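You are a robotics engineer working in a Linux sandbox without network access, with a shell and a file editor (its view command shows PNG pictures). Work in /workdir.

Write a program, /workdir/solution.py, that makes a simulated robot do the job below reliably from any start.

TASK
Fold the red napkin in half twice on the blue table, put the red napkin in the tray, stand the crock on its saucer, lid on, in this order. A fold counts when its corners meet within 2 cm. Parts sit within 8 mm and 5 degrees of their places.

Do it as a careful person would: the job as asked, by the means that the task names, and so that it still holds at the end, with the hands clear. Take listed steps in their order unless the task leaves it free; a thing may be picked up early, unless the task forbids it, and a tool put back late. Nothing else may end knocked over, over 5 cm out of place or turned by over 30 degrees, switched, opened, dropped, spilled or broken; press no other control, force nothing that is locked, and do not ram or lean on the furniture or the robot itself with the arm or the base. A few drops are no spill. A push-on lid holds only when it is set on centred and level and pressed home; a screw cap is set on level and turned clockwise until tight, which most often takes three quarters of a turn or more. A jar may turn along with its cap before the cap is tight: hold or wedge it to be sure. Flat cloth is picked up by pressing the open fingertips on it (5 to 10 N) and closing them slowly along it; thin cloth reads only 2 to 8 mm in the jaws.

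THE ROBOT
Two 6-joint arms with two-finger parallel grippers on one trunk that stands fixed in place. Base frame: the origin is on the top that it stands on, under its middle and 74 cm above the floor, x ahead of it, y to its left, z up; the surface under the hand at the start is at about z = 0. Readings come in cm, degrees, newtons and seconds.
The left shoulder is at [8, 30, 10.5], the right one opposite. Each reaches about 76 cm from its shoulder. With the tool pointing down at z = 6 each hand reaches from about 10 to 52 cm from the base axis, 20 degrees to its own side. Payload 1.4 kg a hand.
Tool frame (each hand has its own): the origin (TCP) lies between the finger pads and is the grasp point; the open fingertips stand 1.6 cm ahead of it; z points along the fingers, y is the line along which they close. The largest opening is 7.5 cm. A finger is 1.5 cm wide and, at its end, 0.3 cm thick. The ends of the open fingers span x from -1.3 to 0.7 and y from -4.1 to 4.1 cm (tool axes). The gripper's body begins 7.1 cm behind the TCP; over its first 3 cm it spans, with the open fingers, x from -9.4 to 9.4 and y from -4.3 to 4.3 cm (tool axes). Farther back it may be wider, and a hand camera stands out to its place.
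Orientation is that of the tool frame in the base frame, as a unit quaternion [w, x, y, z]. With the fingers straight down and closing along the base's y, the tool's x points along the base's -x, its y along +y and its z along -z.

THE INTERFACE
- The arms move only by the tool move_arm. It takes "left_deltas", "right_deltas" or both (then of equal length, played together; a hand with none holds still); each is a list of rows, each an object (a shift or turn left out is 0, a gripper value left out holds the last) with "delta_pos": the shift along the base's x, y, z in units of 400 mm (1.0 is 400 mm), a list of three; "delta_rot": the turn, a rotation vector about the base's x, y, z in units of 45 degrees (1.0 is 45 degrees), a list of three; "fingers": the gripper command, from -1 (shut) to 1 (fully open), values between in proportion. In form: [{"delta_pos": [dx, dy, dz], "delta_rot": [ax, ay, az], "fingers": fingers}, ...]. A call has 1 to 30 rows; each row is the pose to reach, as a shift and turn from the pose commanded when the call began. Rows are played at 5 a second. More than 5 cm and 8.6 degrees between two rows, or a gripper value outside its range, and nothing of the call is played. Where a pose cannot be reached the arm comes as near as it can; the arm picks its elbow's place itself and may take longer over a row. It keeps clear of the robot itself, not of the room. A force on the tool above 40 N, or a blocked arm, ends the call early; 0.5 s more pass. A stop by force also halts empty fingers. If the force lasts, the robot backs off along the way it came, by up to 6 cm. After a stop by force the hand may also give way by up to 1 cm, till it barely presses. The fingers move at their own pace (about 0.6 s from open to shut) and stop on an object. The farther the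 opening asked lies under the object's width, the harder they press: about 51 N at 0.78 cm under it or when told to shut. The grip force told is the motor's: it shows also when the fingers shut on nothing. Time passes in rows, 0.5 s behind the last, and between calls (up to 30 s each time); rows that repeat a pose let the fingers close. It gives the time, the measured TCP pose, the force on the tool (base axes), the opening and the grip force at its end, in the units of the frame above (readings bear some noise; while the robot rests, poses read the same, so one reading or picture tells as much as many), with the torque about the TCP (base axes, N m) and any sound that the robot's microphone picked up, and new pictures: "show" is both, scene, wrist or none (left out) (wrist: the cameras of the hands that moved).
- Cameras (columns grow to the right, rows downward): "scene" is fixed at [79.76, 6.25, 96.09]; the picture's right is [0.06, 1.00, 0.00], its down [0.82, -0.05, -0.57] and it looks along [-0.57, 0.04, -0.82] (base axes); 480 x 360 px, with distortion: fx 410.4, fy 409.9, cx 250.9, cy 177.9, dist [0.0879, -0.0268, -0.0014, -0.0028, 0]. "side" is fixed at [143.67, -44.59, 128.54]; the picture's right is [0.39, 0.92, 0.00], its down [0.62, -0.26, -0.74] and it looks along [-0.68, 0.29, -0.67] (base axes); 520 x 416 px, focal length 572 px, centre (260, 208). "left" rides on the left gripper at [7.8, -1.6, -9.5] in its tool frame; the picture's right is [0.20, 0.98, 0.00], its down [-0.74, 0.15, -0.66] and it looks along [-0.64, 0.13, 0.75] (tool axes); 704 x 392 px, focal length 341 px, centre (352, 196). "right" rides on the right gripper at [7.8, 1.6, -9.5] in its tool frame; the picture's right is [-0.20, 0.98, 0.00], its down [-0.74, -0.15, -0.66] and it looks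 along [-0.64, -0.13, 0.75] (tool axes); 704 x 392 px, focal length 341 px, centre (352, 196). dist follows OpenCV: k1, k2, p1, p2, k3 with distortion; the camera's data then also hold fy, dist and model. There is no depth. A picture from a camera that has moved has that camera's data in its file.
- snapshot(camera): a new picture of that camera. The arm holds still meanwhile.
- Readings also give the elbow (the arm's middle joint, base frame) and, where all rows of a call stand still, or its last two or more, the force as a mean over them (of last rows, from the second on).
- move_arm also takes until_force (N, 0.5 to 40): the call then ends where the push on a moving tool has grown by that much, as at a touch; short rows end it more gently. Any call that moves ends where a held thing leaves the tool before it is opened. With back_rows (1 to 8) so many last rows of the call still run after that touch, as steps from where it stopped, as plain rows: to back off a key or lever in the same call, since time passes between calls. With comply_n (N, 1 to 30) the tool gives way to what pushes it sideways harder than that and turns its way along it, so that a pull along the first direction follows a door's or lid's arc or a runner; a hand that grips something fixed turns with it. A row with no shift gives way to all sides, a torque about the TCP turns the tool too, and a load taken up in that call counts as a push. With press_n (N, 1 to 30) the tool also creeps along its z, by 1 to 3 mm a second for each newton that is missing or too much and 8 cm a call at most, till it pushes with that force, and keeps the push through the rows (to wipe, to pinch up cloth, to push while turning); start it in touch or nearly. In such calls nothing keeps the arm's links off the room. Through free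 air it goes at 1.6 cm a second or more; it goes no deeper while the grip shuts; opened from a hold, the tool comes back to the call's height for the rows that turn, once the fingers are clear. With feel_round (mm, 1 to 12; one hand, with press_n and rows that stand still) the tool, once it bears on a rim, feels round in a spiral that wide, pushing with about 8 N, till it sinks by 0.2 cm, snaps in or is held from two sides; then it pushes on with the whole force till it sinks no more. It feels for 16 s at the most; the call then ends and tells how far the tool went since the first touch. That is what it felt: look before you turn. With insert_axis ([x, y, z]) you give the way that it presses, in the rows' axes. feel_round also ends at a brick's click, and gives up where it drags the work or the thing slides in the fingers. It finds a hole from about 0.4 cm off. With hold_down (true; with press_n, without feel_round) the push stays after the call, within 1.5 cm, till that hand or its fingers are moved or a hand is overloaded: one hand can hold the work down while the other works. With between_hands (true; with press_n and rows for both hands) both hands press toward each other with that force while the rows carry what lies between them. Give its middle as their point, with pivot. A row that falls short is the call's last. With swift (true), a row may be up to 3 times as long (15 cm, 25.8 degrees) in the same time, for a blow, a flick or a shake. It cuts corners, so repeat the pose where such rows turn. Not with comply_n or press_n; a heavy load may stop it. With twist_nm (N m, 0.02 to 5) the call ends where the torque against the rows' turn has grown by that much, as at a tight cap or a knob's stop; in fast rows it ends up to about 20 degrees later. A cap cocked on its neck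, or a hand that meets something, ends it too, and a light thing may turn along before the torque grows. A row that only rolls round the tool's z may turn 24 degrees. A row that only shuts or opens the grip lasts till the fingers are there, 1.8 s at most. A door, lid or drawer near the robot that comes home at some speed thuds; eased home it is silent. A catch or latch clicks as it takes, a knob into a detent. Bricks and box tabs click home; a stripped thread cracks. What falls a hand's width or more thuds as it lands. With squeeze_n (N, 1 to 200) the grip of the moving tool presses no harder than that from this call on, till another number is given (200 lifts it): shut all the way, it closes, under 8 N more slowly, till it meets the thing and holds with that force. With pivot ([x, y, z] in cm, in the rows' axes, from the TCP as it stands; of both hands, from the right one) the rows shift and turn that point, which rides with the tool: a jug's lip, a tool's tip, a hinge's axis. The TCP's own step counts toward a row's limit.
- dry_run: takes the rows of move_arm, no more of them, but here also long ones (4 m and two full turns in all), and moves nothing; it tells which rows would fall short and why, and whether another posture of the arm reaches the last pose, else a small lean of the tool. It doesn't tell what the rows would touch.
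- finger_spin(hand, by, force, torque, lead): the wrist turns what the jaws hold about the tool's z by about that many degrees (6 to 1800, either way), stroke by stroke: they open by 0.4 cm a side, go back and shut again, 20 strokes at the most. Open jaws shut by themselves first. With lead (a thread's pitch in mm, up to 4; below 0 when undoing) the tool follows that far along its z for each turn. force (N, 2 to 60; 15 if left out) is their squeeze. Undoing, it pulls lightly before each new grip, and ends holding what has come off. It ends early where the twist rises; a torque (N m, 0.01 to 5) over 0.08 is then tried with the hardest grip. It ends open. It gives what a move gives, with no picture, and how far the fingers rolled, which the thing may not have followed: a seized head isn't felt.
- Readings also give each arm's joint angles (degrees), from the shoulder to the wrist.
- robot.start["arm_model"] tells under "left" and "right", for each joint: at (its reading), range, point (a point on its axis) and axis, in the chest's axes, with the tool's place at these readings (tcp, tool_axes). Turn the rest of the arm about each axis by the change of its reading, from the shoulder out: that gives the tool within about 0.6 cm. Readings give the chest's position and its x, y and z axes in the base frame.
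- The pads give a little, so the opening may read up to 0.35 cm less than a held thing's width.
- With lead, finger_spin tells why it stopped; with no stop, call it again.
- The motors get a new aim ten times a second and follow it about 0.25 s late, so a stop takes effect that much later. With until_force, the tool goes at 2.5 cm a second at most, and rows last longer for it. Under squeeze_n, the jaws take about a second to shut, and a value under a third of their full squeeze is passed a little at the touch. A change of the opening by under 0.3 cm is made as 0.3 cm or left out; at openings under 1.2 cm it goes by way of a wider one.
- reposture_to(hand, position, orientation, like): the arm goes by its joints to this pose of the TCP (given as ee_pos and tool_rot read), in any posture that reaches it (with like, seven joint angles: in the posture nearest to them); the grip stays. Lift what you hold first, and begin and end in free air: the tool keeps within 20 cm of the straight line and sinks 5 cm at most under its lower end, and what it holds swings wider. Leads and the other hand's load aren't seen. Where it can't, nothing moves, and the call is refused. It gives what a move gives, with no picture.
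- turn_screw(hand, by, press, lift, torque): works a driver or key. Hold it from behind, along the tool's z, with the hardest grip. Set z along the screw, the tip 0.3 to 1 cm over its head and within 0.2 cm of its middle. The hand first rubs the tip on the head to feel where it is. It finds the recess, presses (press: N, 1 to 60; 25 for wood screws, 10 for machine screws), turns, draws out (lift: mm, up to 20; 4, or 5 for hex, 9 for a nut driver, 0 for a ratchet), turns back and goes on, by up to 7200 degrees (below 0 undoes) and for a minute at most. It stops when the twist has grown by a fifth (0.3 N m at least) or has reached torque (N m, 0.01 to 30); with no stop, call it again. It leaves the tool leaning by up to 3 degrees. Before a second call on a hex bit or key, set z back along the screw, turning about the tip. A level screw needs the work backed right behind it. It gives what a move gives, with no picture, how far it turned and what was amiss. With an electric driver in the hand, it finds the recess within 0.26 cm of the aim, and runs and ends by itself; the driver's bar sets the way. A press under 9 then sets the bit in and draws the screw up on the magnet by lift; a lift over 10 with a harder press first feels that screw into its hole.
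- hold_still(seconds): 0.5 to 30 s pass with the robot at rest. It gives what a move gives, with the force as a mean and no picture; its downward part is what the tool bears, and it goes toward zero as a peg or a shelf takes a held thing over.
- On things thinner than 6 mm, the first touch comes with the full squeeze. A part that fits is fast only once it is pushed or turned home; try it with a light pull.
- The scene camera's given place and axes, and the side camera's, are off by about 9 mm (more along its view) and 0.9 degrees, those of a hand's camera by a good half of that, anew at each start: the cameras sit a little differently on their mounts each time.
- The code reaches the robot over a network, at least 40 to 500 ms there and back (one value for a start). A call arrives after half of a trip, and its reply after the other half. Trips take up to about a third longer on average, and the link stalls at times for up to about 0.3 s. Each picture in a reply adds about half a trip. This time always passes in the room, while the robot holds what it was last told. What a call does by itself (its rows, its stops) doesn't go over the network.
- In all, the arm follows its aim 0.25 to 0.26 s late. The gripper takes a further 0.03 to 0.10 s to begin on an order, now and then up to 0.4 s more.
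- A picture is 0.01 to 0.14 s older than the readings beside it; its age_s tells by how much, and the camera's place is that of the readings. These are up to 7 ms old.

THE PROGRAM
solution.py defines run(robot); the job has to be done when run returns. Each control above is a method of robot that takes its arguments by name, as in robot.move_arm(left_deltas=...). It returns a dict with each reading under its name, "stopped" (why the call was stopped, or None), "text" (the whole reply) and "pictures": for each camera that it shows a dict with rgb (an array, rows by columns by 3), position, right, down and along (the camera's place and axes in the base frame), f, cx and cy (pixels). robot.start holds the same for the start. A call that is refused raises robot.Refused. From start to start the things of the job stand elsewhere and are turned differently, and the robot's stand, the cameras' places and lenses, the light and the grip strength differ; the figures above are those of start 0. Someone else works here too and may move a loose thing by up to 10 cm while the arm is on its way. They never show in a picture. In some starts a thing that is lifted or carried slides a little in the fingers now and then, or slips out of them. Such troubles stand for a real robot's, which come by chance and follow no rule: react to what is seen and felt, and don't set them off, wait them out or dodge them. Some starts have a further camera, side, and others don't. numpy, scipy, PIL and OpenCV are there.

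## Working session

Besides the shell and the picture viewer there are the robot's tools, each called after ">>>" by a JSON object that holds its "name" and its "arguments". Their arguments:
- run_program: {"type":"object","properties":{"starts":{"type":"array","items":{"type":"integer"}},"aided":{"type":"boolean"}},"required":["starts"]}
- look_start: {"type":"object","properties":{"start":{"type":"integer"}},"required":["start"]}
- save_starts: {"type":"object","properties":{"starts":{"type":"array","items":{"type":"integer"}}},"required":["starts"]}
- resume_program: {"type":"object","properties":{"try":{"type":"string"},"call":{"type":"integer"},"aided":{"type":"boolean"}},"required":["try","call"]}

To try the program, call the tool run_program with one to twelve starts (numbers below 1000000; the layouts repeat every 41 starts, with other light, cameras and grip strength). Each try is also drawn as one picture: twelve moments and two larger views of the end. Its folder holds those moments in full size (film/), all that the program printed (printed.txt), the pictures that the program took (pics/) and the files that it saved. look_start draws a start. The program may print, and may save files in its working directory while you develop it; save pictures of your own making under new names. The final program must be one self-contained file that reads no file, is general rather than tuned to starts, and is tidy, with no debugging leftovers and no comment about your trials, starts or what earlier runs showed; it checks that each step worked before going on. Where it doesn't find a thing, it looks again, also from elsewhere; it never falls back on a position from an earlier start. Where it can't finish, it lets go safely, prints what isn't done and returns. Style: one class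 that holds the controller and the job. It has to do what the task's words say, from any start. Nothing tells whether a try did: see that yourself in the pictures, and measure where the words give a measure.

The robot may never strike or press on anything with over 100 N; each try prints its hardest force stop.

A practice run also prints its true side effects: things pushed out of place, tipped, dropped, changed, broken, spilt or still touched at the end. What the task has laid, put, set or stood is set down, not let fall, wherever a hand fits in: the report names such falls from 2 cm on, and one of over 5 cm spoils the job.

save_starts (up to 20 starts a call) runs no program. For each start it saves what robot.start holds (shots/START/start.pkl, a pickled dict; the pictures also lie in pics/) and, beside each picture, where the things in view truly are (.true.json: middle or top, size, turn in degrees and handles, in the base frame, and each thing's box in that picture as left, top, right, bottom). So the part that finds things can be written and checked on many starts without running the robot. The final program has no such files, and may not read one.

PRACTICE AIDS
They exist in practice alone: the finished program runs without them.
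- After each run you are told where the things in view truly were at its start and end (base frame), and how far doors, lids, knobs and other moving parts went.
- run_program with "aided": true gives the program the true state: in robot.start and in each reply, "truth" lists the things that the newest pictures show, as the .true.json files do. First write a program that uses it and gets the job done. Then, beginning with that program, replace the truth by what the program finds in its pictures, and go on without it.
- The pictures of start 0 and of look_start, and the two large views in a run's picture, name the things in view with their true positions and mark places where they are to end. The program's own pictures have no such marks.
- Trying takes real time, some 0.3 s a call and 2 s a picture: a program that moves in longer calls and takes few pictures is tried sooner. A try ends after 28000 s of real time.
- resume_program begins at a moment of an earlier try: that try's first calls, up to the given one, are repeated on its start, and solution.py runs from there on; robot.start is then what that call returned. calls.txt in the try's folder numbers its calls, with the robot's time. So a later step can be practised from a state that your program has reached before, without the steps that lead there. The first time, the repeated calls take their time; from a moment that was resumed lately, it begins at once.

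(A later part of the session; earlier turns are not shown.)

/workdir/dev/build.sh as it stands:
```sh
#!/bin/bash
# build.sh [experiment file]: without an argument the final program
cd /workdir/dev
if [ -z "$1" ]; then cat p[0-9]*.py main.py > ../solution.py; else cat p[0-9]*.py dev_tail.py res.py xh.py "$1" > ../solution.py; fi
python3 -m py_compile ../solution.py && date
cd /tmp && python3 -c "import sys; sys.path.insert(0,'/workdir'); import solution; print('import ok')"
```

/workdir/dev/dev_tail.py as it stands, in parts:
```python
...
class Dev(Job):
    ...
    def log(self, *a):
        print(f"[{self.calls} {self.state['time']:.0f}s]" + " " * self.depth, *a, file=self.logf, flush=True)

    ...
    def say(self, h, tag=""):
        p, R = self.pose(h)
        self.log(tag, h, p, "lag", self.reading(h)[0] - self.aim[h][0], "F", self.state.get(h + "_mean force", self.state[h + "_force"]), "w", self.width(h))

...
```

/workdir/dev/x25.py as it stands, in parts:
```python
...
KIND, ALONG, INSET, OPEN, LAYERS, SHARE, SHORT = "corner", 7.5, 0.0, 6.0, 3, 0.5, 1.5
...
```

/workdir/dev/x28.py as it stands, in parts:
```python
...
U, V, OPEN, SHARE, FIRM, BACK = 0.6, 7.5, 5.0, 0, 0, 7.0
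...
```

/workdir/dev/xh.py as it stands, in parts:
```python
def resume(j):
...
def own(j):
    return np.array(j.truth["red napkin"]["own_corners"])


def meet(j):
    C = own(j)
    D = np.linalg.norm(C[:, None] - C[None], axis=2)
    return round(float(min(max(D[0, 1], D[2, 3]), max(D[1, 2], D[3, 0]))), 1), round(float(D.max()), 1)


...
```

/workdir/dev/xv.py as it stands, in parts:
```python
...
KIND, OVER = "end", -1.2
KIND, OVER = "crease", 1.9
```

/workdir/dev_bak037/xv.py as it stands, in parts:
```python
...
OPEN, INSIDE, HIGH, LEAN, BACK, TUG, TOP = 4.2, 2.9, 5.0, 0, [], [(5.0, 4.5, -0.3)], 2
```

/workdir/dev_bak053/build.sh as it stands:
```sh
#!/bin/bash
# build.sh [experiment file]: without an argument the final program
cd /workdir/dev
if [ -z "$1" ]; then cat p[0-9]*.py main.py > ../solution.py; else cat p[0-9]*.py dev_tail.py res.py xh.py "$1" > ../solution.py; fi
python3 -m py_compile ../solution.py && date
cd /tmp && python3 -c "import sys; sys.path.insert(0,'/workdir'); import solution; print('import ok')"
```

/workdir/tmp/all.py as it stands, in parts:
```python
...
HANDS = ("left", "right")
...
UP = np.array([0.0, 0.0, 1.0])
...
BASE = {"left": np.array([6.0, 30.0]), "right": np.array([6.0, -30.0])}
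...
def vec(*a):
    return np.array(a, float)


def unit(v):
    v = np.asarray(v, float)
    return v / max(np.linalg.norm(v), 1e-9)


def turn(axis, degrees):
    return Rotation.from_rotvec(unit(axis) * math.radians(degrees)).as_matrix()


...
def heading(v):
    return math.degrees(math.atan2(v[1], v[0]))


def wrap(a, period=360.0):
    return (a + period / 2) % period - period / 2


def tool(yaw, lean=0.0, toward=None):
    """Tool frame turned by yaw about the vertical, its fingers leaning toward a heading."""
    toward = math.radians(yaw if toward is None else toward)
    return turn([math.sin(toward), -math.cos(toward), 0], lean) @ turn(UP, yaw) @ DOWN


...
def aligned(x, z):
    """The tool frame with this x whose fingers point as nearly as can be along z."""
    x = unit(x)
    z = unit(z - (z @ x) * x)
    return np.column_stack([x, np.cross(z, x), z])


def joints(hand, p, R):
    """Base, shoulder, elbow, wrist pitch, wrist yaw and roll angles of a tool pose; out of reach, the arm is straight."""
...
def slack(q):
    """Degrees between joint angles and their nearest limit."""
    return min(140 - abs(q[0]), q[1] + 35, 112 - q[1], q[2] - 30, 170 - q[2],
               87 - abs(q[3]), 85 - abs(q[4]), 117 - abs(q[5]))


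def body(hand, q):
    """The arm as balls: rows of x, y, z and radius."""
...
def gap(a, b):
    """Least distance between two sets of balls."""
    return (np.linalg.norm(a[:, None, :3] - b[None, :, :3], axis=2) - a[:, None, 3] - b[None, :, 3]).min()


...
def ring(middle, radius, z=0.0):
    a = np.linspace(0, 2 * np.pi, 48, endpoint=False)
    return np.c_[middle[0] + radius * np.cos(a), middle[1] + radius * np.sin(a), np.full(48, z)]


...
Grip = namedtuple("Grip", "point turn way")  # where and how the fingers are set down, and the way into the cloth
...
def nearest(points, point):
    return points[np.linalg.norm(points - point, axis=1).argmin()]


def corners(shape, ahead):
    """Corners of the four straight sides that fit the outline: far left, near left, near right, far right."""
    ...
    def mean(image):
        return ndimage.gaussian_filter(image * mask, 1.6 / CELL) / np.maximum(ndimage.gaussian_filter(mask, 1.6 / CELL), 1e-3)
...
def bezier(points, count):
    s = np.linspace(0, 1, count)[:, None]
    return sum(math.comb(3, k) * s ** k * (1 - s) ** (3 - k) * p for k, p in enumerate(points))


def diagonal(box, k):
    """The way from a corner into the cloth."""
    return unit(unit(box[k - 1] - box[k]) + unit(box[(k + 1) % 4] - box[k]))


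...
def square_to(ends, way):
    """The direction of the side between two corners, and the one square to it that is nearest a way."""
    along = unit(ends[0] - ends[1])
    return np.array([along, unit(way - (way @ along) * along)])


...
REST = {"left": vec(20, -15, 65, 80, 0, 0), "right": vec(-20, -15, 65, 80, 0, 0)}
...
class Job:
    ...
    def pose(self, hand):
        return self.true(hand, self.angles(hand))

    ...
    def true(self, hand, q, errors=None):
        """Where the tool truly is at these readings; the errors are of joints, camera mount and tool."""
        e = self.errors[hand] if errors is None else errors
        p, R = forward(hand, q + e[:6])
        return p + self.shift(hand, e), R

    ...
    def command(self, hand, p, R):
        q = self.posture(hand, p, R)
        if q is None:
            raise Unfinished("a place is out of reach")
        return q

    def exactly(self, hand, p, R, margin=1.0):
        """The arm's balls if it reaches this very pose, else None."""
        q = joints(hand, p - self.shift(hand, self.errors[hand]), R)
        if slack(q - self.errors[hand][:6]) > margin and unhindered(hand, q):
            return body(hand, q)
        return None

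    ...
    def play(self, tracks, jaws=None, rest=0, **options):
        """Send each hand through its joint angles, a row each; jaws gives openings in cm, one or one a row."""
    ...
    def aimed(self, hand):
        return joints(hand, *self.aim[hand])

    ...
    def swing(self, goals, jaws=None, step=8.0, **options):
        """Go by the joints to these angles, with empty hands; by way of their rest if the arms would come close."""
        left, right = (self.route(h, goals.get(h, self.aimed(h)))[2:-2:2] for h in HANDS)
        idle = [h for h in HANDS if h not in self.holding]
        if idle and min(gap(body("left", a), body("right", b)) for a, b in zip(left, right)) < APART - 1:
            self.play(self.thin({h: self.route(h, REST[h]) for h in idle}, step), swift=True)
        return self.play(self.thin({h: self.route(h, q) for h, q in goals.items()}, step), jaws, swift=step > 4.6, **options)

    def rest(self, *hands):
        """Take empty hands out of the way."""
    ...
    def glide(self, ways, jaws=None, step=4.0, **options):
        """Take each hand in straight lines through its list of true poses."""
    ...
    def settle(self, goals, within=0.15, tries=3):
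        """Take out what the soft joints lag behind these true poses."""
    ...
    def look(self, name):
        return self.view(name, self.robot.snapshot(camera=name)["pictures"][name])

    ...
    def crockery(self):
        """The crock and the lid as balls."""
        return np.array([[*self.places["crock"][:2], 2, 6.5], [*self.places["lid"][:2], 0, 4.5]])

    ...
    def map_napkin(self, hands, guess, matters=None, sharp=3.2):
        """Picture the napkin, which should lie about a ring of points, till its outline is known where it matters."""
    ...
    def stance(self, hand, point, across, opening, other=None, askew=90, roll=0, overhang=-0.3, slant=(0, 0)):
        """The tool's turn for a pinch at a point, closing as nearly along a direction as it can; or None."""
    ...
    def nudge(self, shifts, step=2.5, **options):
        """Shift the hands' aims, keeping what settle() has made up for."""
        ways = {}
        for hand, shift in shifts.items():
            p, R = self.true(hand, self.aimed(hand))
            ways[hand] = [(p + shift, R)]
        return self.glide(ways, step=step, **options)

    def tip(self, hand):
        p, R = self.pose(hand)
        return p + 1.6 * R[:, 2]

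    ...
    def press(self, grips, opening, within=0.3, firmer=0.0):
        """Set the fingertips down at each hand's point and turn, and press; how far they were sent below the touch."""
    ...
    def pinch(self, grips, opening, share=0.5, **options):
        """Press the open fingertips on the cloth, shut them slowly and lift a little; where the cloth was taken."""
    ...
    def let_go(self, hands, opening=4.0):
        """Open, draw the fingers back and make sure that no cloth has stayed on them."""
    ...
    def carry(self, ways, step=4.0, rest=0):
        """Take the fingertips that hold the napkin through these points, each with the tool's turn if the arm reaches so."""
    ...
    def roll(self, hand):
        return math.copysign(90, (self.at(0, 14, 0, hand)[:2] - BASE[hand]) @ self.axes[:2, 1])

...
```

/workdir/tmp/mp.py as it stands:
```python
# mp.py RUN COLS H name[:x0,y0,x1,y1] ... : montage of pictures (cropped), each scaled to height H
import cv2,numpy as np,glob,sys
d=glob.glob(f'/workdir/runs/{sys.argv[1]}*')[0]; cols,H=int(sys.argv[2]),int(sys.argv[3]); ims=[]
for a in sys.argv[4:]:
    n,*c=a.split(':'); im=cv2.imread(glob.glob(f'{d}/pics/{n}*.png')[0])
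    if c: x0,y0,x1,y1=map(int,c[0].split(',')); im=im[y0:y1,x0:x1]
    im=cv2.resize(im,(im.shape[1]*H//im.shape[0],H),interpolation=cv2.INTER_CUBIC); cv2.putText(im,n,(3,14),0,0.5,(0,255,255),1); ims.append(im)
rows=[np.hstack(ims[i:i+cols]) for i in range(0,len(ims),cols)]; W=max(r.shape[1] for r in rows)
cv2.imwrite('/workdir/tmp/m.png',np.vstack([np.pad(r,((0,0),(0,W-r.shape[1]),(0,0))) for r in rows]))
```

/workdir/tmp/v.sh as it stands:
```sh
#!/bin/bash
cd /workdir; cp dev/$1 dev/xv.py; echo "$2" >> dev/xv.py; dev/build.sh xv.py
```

```bash
cd /workdir; cat > dev/x32.py <<'EOF'


def scooping(j, hand, way, lean, points):
    z = math.sin(math.radians(lean)) * vec(*way, 0) - math.cos(math.radians(lean)) * UP
    best = None
    for side in (1, -1):
        R = aligned(side * np.cross(UP, vec(*way, 0)), z)
        m = min(slack(joints(hand, p - 1.6 * z, R)) for p in points)
        if best is None or m > best[0]:
            best = m, R
    return best


def experiment(j):
    try:
        trial(j)
    finally:
        print("".join(l[:150].rstrip() + "\n" for l in open("log.txt") if " P " in l or "] shut" in l or "lower" in l or "!" in l and "joint 6" not in l or "variant" in l))


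def holder(j, hand, point, others):
    best = (-9, None)
    for yaw in range(-120, 121, 15):
        for toward in range(0, 360, 30):
            for lean in (0, 15, 30):
                R = tool(heading(point - BASE[hand]) + yaw, lean, toward)
                b = [j.exactly(hand, vec(*point, z) - 1.6 * R[:, 2], R, 3) for z in (-1, 4)]
                if b[0] is not None and b[1] is not None and gap(b[0][6:-1], j.crockery()) > 0.5:
                    s = min(gap(b[0], others), 7) - lean / 30 - abs(yaw) / 200
                    if s > best[0]:
                        best = s, R
    return best


def trial(j):
    resume(j)
    j.log("variant", KIND, ALONG, LEAN, OPEN, HOVER, PUSH, HOLD, STAY, HIGH)
    j.look("scene")
    C = own(j)
    shape = j.map_napkin(HANDS, ring(j.places["napkin"], 10, 1.0), sharp=4.0)
    box = corners(shape, j.axes[:, 0])
    box = np.roll(box, -np.linalg.norm(box - C[:, :2].mean(0), axis=1).argmin(), 0)
    if (box[3] - box[0])[1] < (box[1] - box[0])[1]:
        box = box[[0, 3, 2, 1]]

    def note(tag, *cams):
        for c in cams or ("scene",):
            j.look(c)
        C = own(j)
        j.log("P", tag, meet(j), *[np.round(c, 1) for c in C[[1, 0, 3, 2]]], j.truth["red napkin"]["top_z"])
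    note("before")
    hand = "left"
    inner = square_to(box[2:], box[0] - box[3])[1] if KIND == "edge" else diagonal(box, 2)
    edge = box[2] + ALONG * unit(box[3] - box[2]) if KIND == "edge" else nearest(shape.rim, box[2])
    m, R = scooping(j, hand, inner, LEAN, [vec(*edge, 1)])
    j.log("P slack", m, "edge", edge, "inner", inner)
    up = R[:, 1] * np.sign(R[2, 1])
    at = lambda s, z: (vec(*(edge + s * inner), z) + (OPEN / 2 + 0.3) * up - 1.6 * R[:, 2], R)
    j.rest(*HANDS)
    if HOLD:
        point = edge + HOLD * inner
        s, S = holder(j, "right", point, body(hand, j.command(hand, *at(PUSH, 0))))
        j.log("P hold", s, S[:, 2], S[:, 1])
        held = j.press({"right": Grip(point, S, inner)}, 1.5)["right"]
    low = lambda: j.tip(hand) - (OPEN / 2 + 0.3) * j.pose(hand)[1][:, 1] * np.sign(R[2, 1])
    j.holding.add("right")
    j.swing({hand: j.command(hand, *at(-4.5, 8))}, {hand: OPEN})
    j.glide({hand: [at(-4.5, 1.5)]}, step=3.0)
    j.settle({hand: at(-4.5, 1.5)}, 0.2, tries=2)
    for s, z in ((-3, 0.7), (-1.7, HOVER), (-0.5, HOVER), (PUSH / 2, HOVER), (PUSH, HOVER)):
        j.nudge({hand: vec(*(edge + s * inner), z) - low()}, step=0.8, until_force=20)
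        j.log("lower tip", s, round((low()[:2] - edge) @ inner, 2), low(), j.state[hand + "_force"])
        if s > 0:
            note("pushed", hand)
    j.holding.add(hand)
    p, Q = j.true(hand, j.aimed(hand))
    widths = list(np.arange(OPEN - 1.1, 1.2, -1.1)) + [0, 0]
    j.play({hand: [j.command(hand, p - STAY * (OPEN - w) * up, Q) for w in widths]}, {hand: widths})
    j.say(hand, "shut")
    note("shut", hand)
    if HOLD:
        j.nudge({"right": (7 + held) * UP})
        j.rest("right")
    j.nudge({hand: vec(*(0.0 * inner), 2.5)})
    note("lifted", hand)
    tray, spot = j.places["tray"], j.tip(hand)[:2]
    lead = 5.5
    way = max((turn(UP, tray[2] + 90 * k + 45 * (KIND != "edge"))[:2, 0] for k in range(4)), key=lambda w: w @ (unit(tray[:2] - spot) - 0.5 * inner))
    end = tray[:2] + lead * way
    far = np.linalg.norm(end - spot)
    curve = bezier([spot, spot - far / 4 * inner, end - far / 2.5 * way, end], 9)
    left = np.r_[np.cumsum(np.linalg.norm(np.diff(curve, axis=0), axis=1)[::-1])[::-1], 0]
    stops = []
    for k in range(1, 9):
        spin = turn(UP, wrap(heading(way) - heading(-inner)) * min(1, k / 6))
        stops.append((vec(*curve[k], min(HIGH, 2.0 + left[k] / 3)), spin @ turn(np.cross(UP, vec(*inner, 0)), (LEAN - END) * min(1, k / 5)) @ R))
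    j.carry({hand: stops[:5]}, step=2.0)
    note("halfway", hand, "scene")
    j.carry({hand: stops[5:]}, step=2.0)
    j.say(hand, "end")
    j.log("P z", j.pose(hand)[1][:, 2])
    note("held", hand)
    j.let_go([hand], 2.0)
    j.map_napkin([hand], ring(tray, 10, 1.6), sharp=6.0)
    note("tray")


EOF
tmp/v.sh x32.py 'KIND, ALONG, LEAN, OPEN, HOVER, PUSH, HOLD, STAY, HIGH, END = "edge", 7.5, 63, 4.5, 0.05, 3.5, 12.5, 0.4, 5.0, 40'
```

```text
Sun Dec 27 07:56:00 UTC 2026
import ok
```

>>> {"name": "resume_program", "arguments": {"try": "026_start1804", "call": 206, "aided": true}}

```text
start 1804: the program ran to its end; ended at 328 s after 44 calls; force stops 0; side effects: none; picture: runs/056_start1804/film.png
truly, at the start (base frame, cm): red napkin middle [37.9, 9.1, 2.0], its own corners [[44.2, 6.7, 0.1], [40.2, 15.4, 0.1], [29.0, 13.9, 0.2], [40.5, 4.3, 2.8]], 18% lying open; blue table top [19.5, 10.0, 0.0], turned 90.0 degrees; tray tray top [38.0, 45.0, 0.6], turned 90.0 degrees; saucer middle [38.6, -16.1, 0.8], turned 8.0 degrees; soup crock middle [27.6, -35.5, 3.3], turned 54.0 degrees; crock lid middle [14.9, -9.9, 2.0], turned -35.0 degrees; tray middle [38.0, 45.0, 1.1], turned 90.0 degrees
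truly, at the end (base frame, cm): red napkin middle [37.3, 42.5, 1.0], its own corners [[41.3, 33.8, 2.6], [43.0, 33.7, 2.0], [45.4, 36.1, 0.7], [43.6, 34.5, 0.8]], 28% lying open; blue table top [19.5, 10.0, 0.0], turned 90.0 degrees; tray tray top [38.0, 45.0, 0.6], turned 90.0 degrees; saucer middle [38.6, -16.1, 0.8], turned 8.0 degrees; soup crock middle [27.6, -35.5, 3.3], turned 54.0 degrees; crock lid middle [14.9, -9.9, 2.0], turned -35.0 degrees; tray middle [38.0, 45.0, 1.1], turned 90.0 degrees
[0 278s] variant edge 7.5 63 4.5 0.05 3.5 12.5 0.4 5.0
[9 287s] P before (2.0, 2.5) [44.  -2.8  0.1] [42.4 -3.8  0.8] [43.9 -2.7  0.2] [44.2 -2.2  0.2] 2.2
[9 287s] P slack 23.797287477772414 edge [32.23 10.73] inner [ 0.26 -0.97]
[11 291s] P hold 5.412781053480326 [ 0.    0.5  -0.87] [0.27 0.83 0.48]
[20 304s] lower tip -3 -2.96 [31.48 13.6   1.03] [-0.7, 3.0, 4.1]
[21 305s] lower tip -1.7 -1.63 [31.81 12.31  0.01] [1.3, 2.6, 3.1]
[22 306s] lower tip -0.5 -0.5 [32.1  11.22  0.06] [0.3, 4.1, 4.2]
[23 308s] lower tip 1.75 1.54 [32.34  9.17 -0.04] [-2.6, 2.5, 2.2]
[24 308s] P pushed (1.9, 2.6) [44.2 -1.9  0.1] [42.7 -3.   0.6] [44.2 -1.8  0.2] [44.5 -1.2  0.3] 2.1
[25 309s] lower tip 3.5 3.44 [32.96  7.37 -0.03] [-3.5, 2.6, 3.0]
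[26 309s] P pushed (1.9, 2.4) [44.2 -2.   0.1] [42.7 -3.   0.6] [44.3 -1.8  0.1] [44.5 -1.4  0.2] 3.0
[27 311s] shut left [33.07  8.16  1.59] lag [ 0.1  -0.18  0.55] F [0.8, -0.4, 2.6] w 0.18
[28 311s] P shut (1.9, 2.4) [44.2 -2.   0.1] [42.7 -3.   0.6] [44.3 -1.8  0.1] [44.5 -1.4  0.2] 3.4
[32 315s] P lifted (1.9, 2.4) [44.4 -3.1  0.1] [42.9 -4.1  0.7] [44.5 -2.9  0.1] [44.7 -2.5  0.3] 2.7
[35 319s] P halfway (2.0, 3.3) [42.  17.   0.1] [40.2 16.5  0.7] [42.1 17.3  0.1] [42.9 18.3  0.2] 5.5
[36 322s] P z [ 0.19 -0.53 -0.82]
[37 322s] P held (2.3, 4.9) [43.  33.7  2. ] [41.3 33.8  2.6] [43.6 34.5  0.8] [45.3 36.   0.7] 3.6
[44 328s] P tray (2.4, 5.1) [43.  33.7  2. ] [41.3 33.8  2.6] [43.6 34.5  0.8] [45.4 36.1  0.7] 2.9
```

```bash
cd /workdir; ls runs/056_start1804/pics/*.png | xargs -n1 basename | tr '\n' ' '
```

```text
241_right.png 242_scene.png 244_left.png 245_scene.png 247_right.png 249_right.png 250_scene.png 266_left.png 268_left.png 270_left.png 274_left.png 277_left.png 278_scene.png 280_left.png 285_left.png 286_scene.png 287_scene.png 
```

```bash
cd /workdir; rm -f tmp/m.png; python3 tmp/mp.py 056_start1804 3 300 266 268 270 274 277 278:130,120,480,330 280 285 286:250,130,480,300
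```

```text
(no output)
```

View /workdir/tmp/m.png

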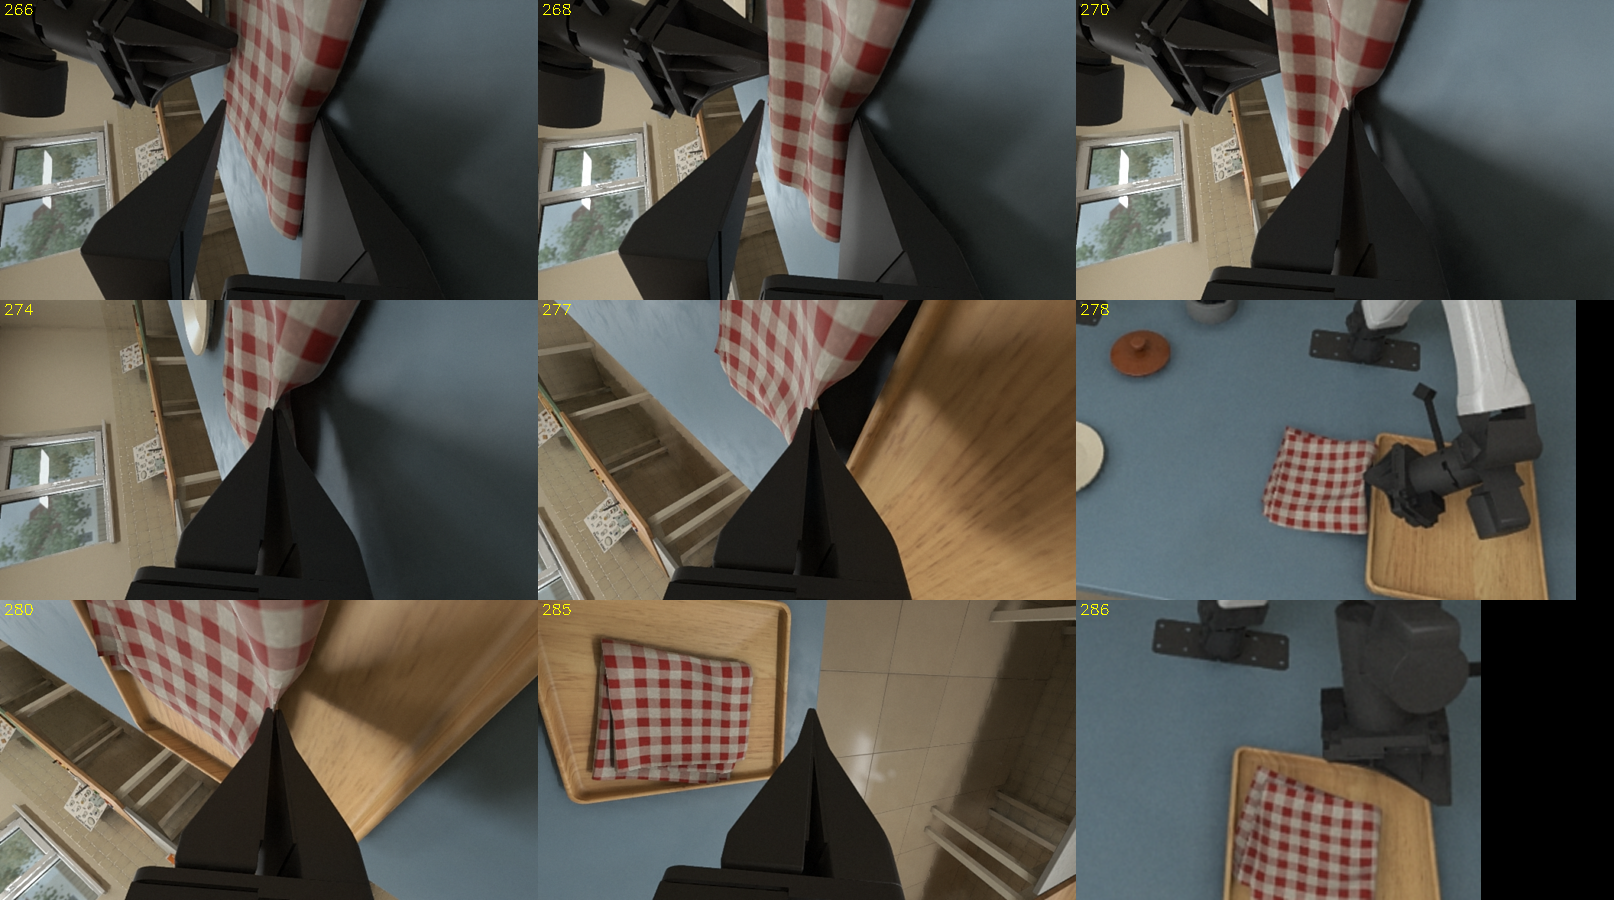

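```bash
cd /workdir; cat > dev/x33.py <<'EOF'


def experiment(j):
    try:
        trial(j)
    finally:
        print("".join(l[:150].rstrip() + "\n" for l in open("log.txt") if " P " in l or "] shut" in l or "lower" in l or "!" in l and "joint 6" not in l or "variant" in l))


def trial(j):
    resume(j)
    j.log("variant", DEPTH, OPEN, FIRM, HIGH, HANG, SIDEWAY)
    j.look("scene")
    C = own(j)
    shape = j.map_napkin(HANDS, ring(j.places["napkin"], 10, 1.0), sharp=4.0)
    box = corners(shape, j.axes[:, 0])
    box = np.roll(box, -np.linalg.norm(box - C[:, :2].mean(0), axis=1).argmin(), 0)
    if (box[3] - box[0])[1] < (box[1] - box[0])[1]:
        box = box[[0, 3, 2, 1]]

    def note(tag, *cams):
        for c in cams or ("scene",):
            j.look(c)
        C = own(j)
        d = unit(C[:, :2].mean(0) - j.truth["red napkin"]["centre"][:2])
        F = np.array([-turn(UP, -45)[:2, :2] @ d, -turn(UP, 45)[:2, :2] @ d])
        j.log("P", tag, meet(j), "A", np.round(C[1], 1), "uv", *[np.round(np.r_[F @ (c - C[1])[:2], c[2]], 1) for c in C[[0, 3, 2]]], j.truth["red napkin"]["top_z"], round(heading(-d)))
    note("before")
    hand = "left"
    inner = diagonal(box, 2)
    across = vec(-inner[1], inner[0])
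    point = box[2] + DEPTH * inner
    j.log("P corner", box[2], nearest(shape.rim, box[2]), inner)
    tray = j.places["tray"]
    way = turn(UP, SIDEWAY)[:2, 0]
    spin = wrap(heading(way) - heading(-inner))
    R = j.stance(hand, point, across, OPEN, REST["right"], askew=5, roll=-spin / 2)
    j.rest("right")
    j.pinch({hand: Grip(point, R, across)}, OPEN, share=0, within=0.15, firmer=FIRM)
    j.say(hand, "shut")
    note("lifted", hand)
    spot, yaw = j.tip(hand)[:2], heading(j.pose(hand)[1][:, 1]) - 90
    end = tray[:2] + (11.1 - DEPTH + 0.8) * way
    if HANG:
        first = end - HANG * way
        j.carry({hand: [(vec(*(spot + 3 * inner), 10), tool(yaw)), (vec(*(spot + 8 * inner), 18), tool(yaw)), (vec(*(spot + 8 * inner), 26), tool(yaw))]}, step=2.5)
        note("hanging", "scene")
        j.carry({hand: [(vec(*first, 25), tool(yaw + spin))]}, step=2.5, rest=3)
        note("over", "scene")
        j.carry({hand: [(vec(*(end - s * HANG * way), z), tool(yaw + spin)) for s, z in ((0.8, 19), (0.5, 13))]}, step=2.0)
        note("halfway", "scene")
        j.carry({hand: [(vec(*(end - s * HANG * way), z), tool(yaw + spin)) for s, z in ((0.2, 6), (0, 1.5))]}, step=2.0)
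    else:
        far = np.linalg.norm(end - spot)
        curve = bezier([spot, spot - far / 6 * inner, end - far / 3 * way, end], 13)
        left = np.r_[np.cumsum(np.linalg.norm(np.diff(curve, axis=0), axis=1)[::-1])[::-1], 0]
        tail, stops = box.mean(0), []
        for k in range(1, 13):
            tail = curve[k] - 10 * unit(curve[k] - tail)
            stops.append((vec(*curve[k], min(HIGH, 1.5 + left[k] / 2)), tool(yaw + wrap(heading(curve[k] - tail) - heading(-inner)))))
        for k in range(0, 12, 3):
            j.carry({hand: stops[k:k + 3]}, step=2.0)
            note(f"stage {k}", "scene")
    j.say(hand, "end")
    note("held", hand)
    j.let_go([hand], 3.0)
    j.map_napkin([hand], ring(tray, 10, 1.6), sharp=6.0)
    note("tray")


EOF
tmp/v.sh x33.py 'DEPTH, OPEN, FIRM, HIGH, HANG, SIDEWAY = 2.8, 7.5, -0.4, 6.0, 0, 45'
```

```text
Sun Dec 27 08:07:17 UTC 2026
import ok
```

>>> {"name": "resume_program", "arguments": {"try": "026_start1804", "call": 206, "aided": true}}

```text
start 1804: the program ran to its end; ended at 325 s after 36 calls; force stops 0; side effects: none; picture: runs/057_start1804/film.png
truly, at the start (base frame, cm): red napkin middle [37.9, 9.1, 2.0], its own corners [[44.2, 6.7, 0.1], [40.2, 15.4, 0.1], [29.0, 13.9, 0.2], [40.5, 4.3, 2.8]], 18% lying open; blue table top [19.5, 10.0, 0.0], turned 90.0 degrees; tray tray top [38.0, 45.0, 0.6], turned 90.0 degrees; saucer middle [38.6, -16.1, 0.8], turned 8.0 degrees; soup crock middle [27.6, -35.5, 3.3], turned 54.0 degrees; crock lid middle [14.9, -9.9, 2.0], turned -35.0 degrees; tray middle [38.0, 45.0, 1.1], turned 90.0 degrees
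truly, at the end (base frame, cm): red napkin middle [41.5, 43.8, 1.4], its own corners [[36.6, 35.0, 1.3], [37.8, 33.7, 0.7], [40.3, 33.4, 2.4], [38.7, 34.0, 0.7]], 23% lying open; blue table top [19.5, 10.0, 0.0], turned 90.0 degrees; tray tray top [38.0, 45.0, 0.6], turned 90.0 degrees; saucer middle [38.6, -16.1, 0.8], turned 8.0 degrees; soup crock middle [27.6, -35.5, 3.3], turned 54.0 degrees; crock lid middle [14.9, -9.9, 2.0], turned -35.0 degrees; tray middle [38.0, 45.0, 1.1], turned 90.0 degrees
[0 278s] variant 2.8 7.5 -0.4 6.0 0 45
[9 287s] P before (2.0, 2.5) A [44.  -2.8  0.1] uv [-0.6  1.8  0.8] [0.1 0.1 0.2] [ 0.5 -0.3  0.2] 2.2 148
[9 287s] P corner [24.92  8.81] [25.31  8.34] [ 0.85 -0.53]
[17 306s] shut left [26.86  7.79  2.62] lag [-0.26  0.26 -0.79] F [0.1, 0.5, -4.1] w 0.49
[18 306s] P lifted (1.9, 3.1) A [42.8 -1.7  0.1] uv [-0.8  1.8  0.5] [0.3 0.2 0.2] [ 1.1 -0.7  0.6] 4.1 148
[20 308s] P stage 0 (2.0, 3.3) A [35.3  1.9  0.1] uv [-0.8  1.8  0.5] [0.3 0.1 0.2] [ 1.3 -0.7  0.3] 9.0 129
[22 310s] P stage 3 (2.0, 3.3) A [30.  10.7  0.1] uv [-0.8  1.8  0.5] [0.3 0.1 0.2] [ 1.3 -0.7  0.3] 9.2 92
[24 312s] P stage 6 (2.0, 3.2) A [32.1 24.3  0.1] uv [-0.6  1.8  0.7] [0.5 0.  0.2] [ 1.6 -0.5  0.2] 9.2 77
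[26 315s] P stage 9 (2.6, 4.5) A [37.8 33.8  0.7] uv [-0.6  1.7  1.1] [ 0.9 -0.1  0.7] [ 2.3 -1.5  2.5] 5.3 69
[27 315s] P held (2.6, 4.5) A [37.8 33.8  0.7] uv [-0.6  1.7  1.1] [ 0.9 -0.1  0.7] [ 2.3 -1.5  2.5] 5.3 69
[36 324s] P tray (2.4, 4.2) A [37.8 33.7  0.7] uv [-0.5  1.7  1.3] [ 0.9 -0.1  0.7] [ 2.1 -1.4  2.4] 4.9 72
```

```bash
cd /workdir; ls runs/057_start1804/pics/*.png | xargs -n1 basename | tr '\n' ' '; rm -f tmp/m.png; python3 tmp/mp.py 057_start1804 3 330 $(ls runs/057_start1804/pics/*.png | xargs -n1 basename | tail -n +8 | sed 's/.png//; s/scene/scene:160,90,480,310/' | tr '\n' ' ')
```

```text
241_right.png 242_scene.png 244_left.png 245_scene.png 247_right.png 249_right.png 250_scene.png 260_left.png 262_scene.png 264_scene.png 266_scene.png 268_scene.png 269_left.png 274_left.png 275_scene.png 277_left.png 278_scene.png 
```

View /workdir/tmp/m.png

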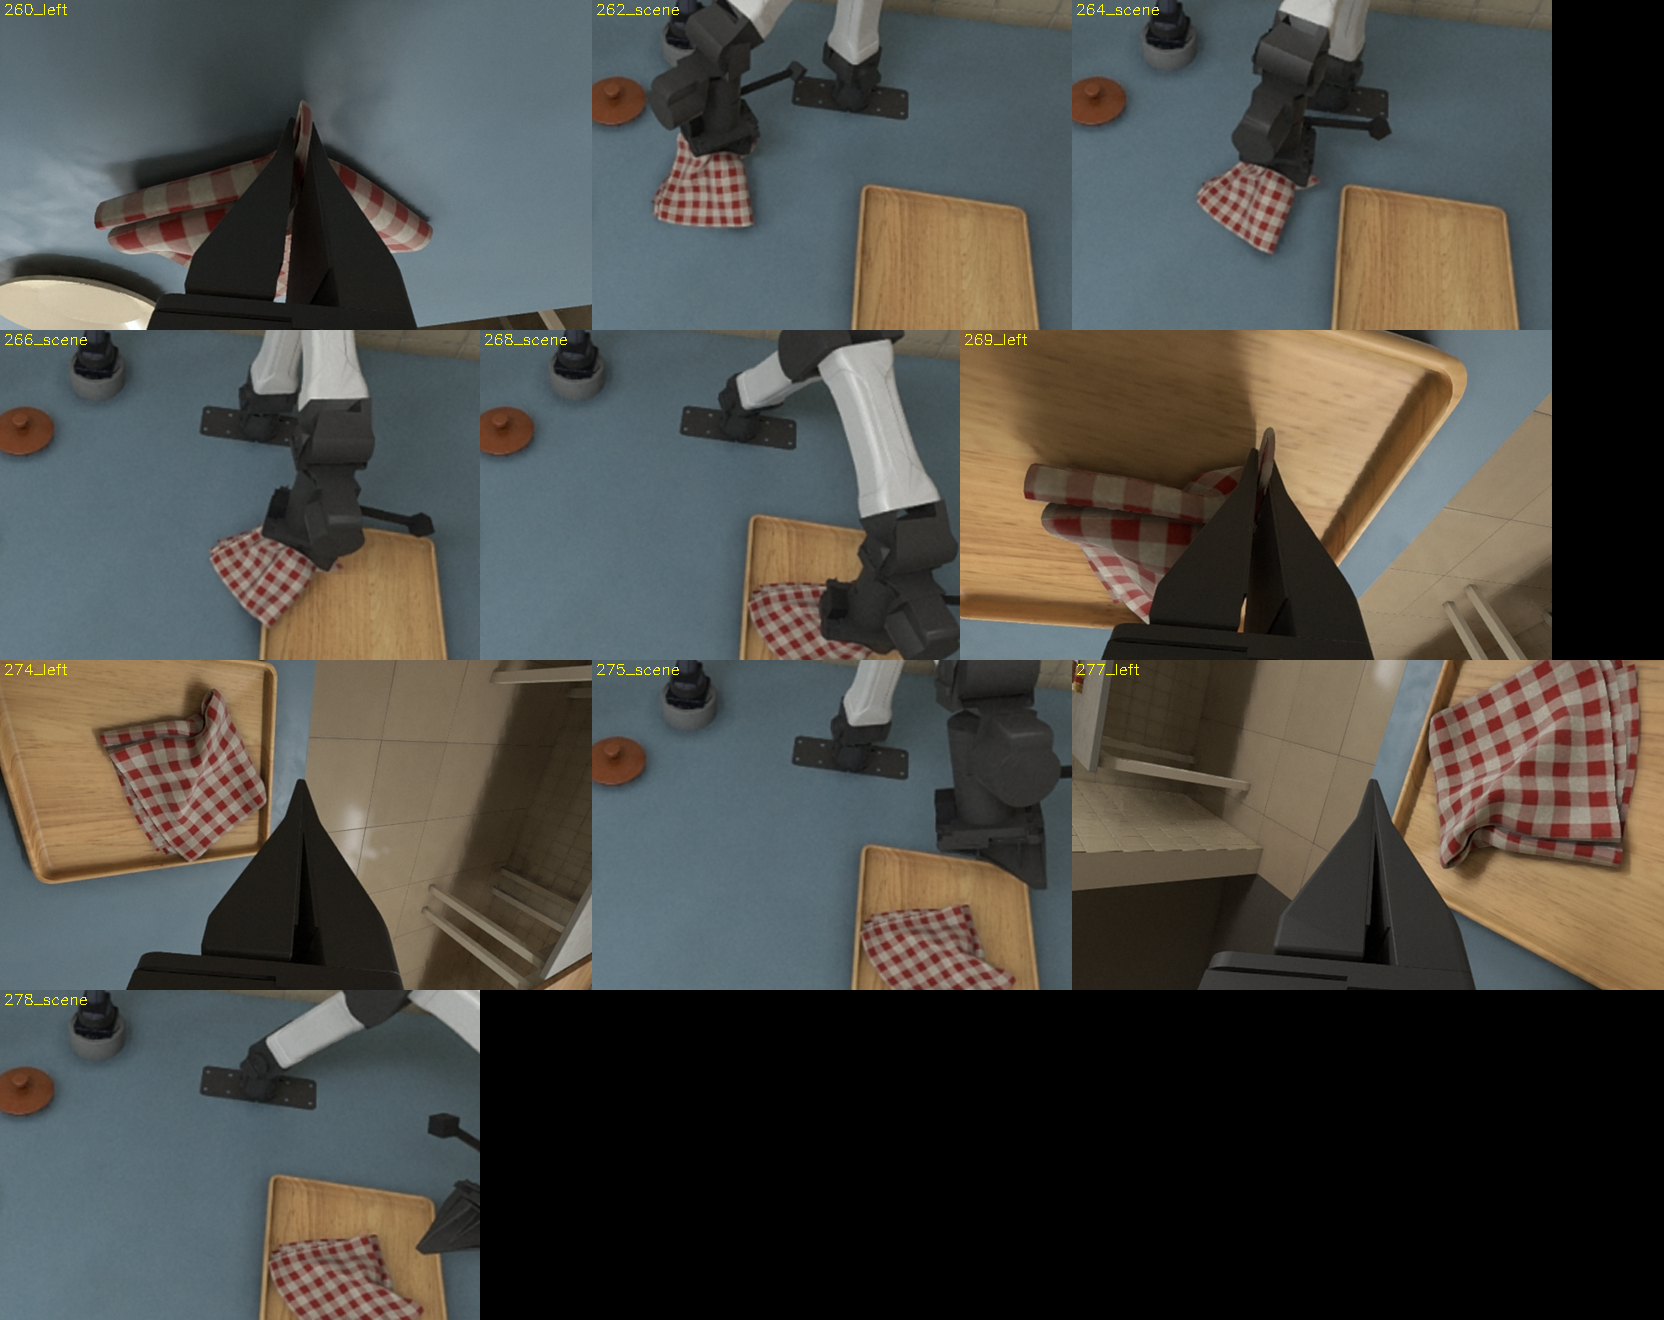

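```bash
cd /workdir; tmp/v.sh x33.py 'DEPTH, OPEN, FIRM, HIGH, HANG, SIDEWAY = 1.7, 6.0, -0.4, 6.0, 24, 135'
```

```text
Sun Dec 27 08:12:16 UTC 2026
import ok
```

>>> {"name": "resume_program", "arguments": {"try": "026_start1804", "call": 206, "aided": true}}

```text
start 1804: the program ran to its end; ended at 325 s after 34 calls; force stops 0; side effects: none; picture: runs/058_start1804/film.png
truly, at the start (base frame, cm): red napkin middle [37.9, 9.1, 2.0], its own corners [[44.2, 6.7, 0.1], [40.2, 15.4, 0.1], [29.0, 13.9, 0.2], [40.5, 4.3, 2.8]], 18% lying open; blue table top [19.5, 10.0, 0.0], turned 90.0 degrees; tray tray top [38.0, 45.0, 0.6], turned 90.0 degrees; saucer middle [38.6, -16.1, 0.8], turned 8.0 degrees; soup crock middle [27.6, -35.5, 3.3], turned 54.0 degrees; crock lid middle [14.9, -9.9, 2.0], turned -35.0 degrees; tray middle [38.0, 45.0, 1.1], turned 90.0 degrees
truly, at the end (base frame, cm): red napkin middle [36.9, 46.0, 2.2], its own corners [[42.1, 38.4, 0.8], [40.6, 44.2, 0.6], [43.8, 38.5, 0.7], [43.4, 40.5, 0.7]], 20% lying open; blue table top [19.5, 10.0, 0.0], turned 90.0 degrees; tray tray top [38.0, 45.0, 0.6], turned 90.0 degrees; saucer middle [38.6, -16.1, 0.8], turned 8.0 degrees; soup crock middle [27.6, -35.5, 3.3], turned 54.0 degrees; crock lid middle [14.9, -9.9, 2.0], turned -35.0 degrees; tray middle [38.0, 45.0, 1.1], turned 90.0 degrees
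[0 278s] variant 1.7 6.0 -0.4 6.0 24 135
[9 287s] P before (2.0, 2.5) A [44.  -2.8  0.1] uv [-0.6  1.8  0.8] [0.1 0.1 0.2] [ 0.5 -0.3  0.2] 2.2 148
[9 287s] P corner [24.99  8.8 ] [25.56  8.59] [ 0.85 -0.53]
[18 306s] shut left [26.16  8.13  3.01] lag [-0.2   0.17 -0.74] F [0.5, -0.3, -3.7] w 0.26
[19 306s] P lifted (1.9, 2.7) A [43.  -2.   0.1] uv [-0.8  1.8  0.6] [0.2 0.3 0.2] [ 0.9 -0.3  0.5] 3.6 148
[21 309s] P hanging (5.3, 6.4) A [33.9  1.6  7.2] uv [-2.3 -3.2 10.8] [-0.8 -4.2 11.4] [-1.7 -3.5 12.3] 28.8 117
[23 313s] P over (7.5, 8.3) A [46.9 35.7  6.8] uv [-5.7 -4.1  9.5] [-4.9 -5.4 10.1] [-6.  -4.2 10.8] 27.9 122
[25 316s] P halfway (7.1, 7.8) A [42.2 42.5  0.7] uv [-6.8 -3.8  0.7] [-5.5 -4.6  0.7] [-6.5 -2.9  0.7] 15.8 123
[27 318s] P held (5.8, 6.4) A [40.5 44.2  0.7] uv [-5.6 -1.6  0.9] [-3.5 -2.8  0.7] [-5.4 -3.3  0.7] 5.1 134
[34 324s] P tray (6.0, 6.5) A [40.6 44.2  0.6] uv [-5.8 -1.5  0.8] [-3.7 -2.8  0.7] [-5.7 -3.2  0.7] 5.0 135
```

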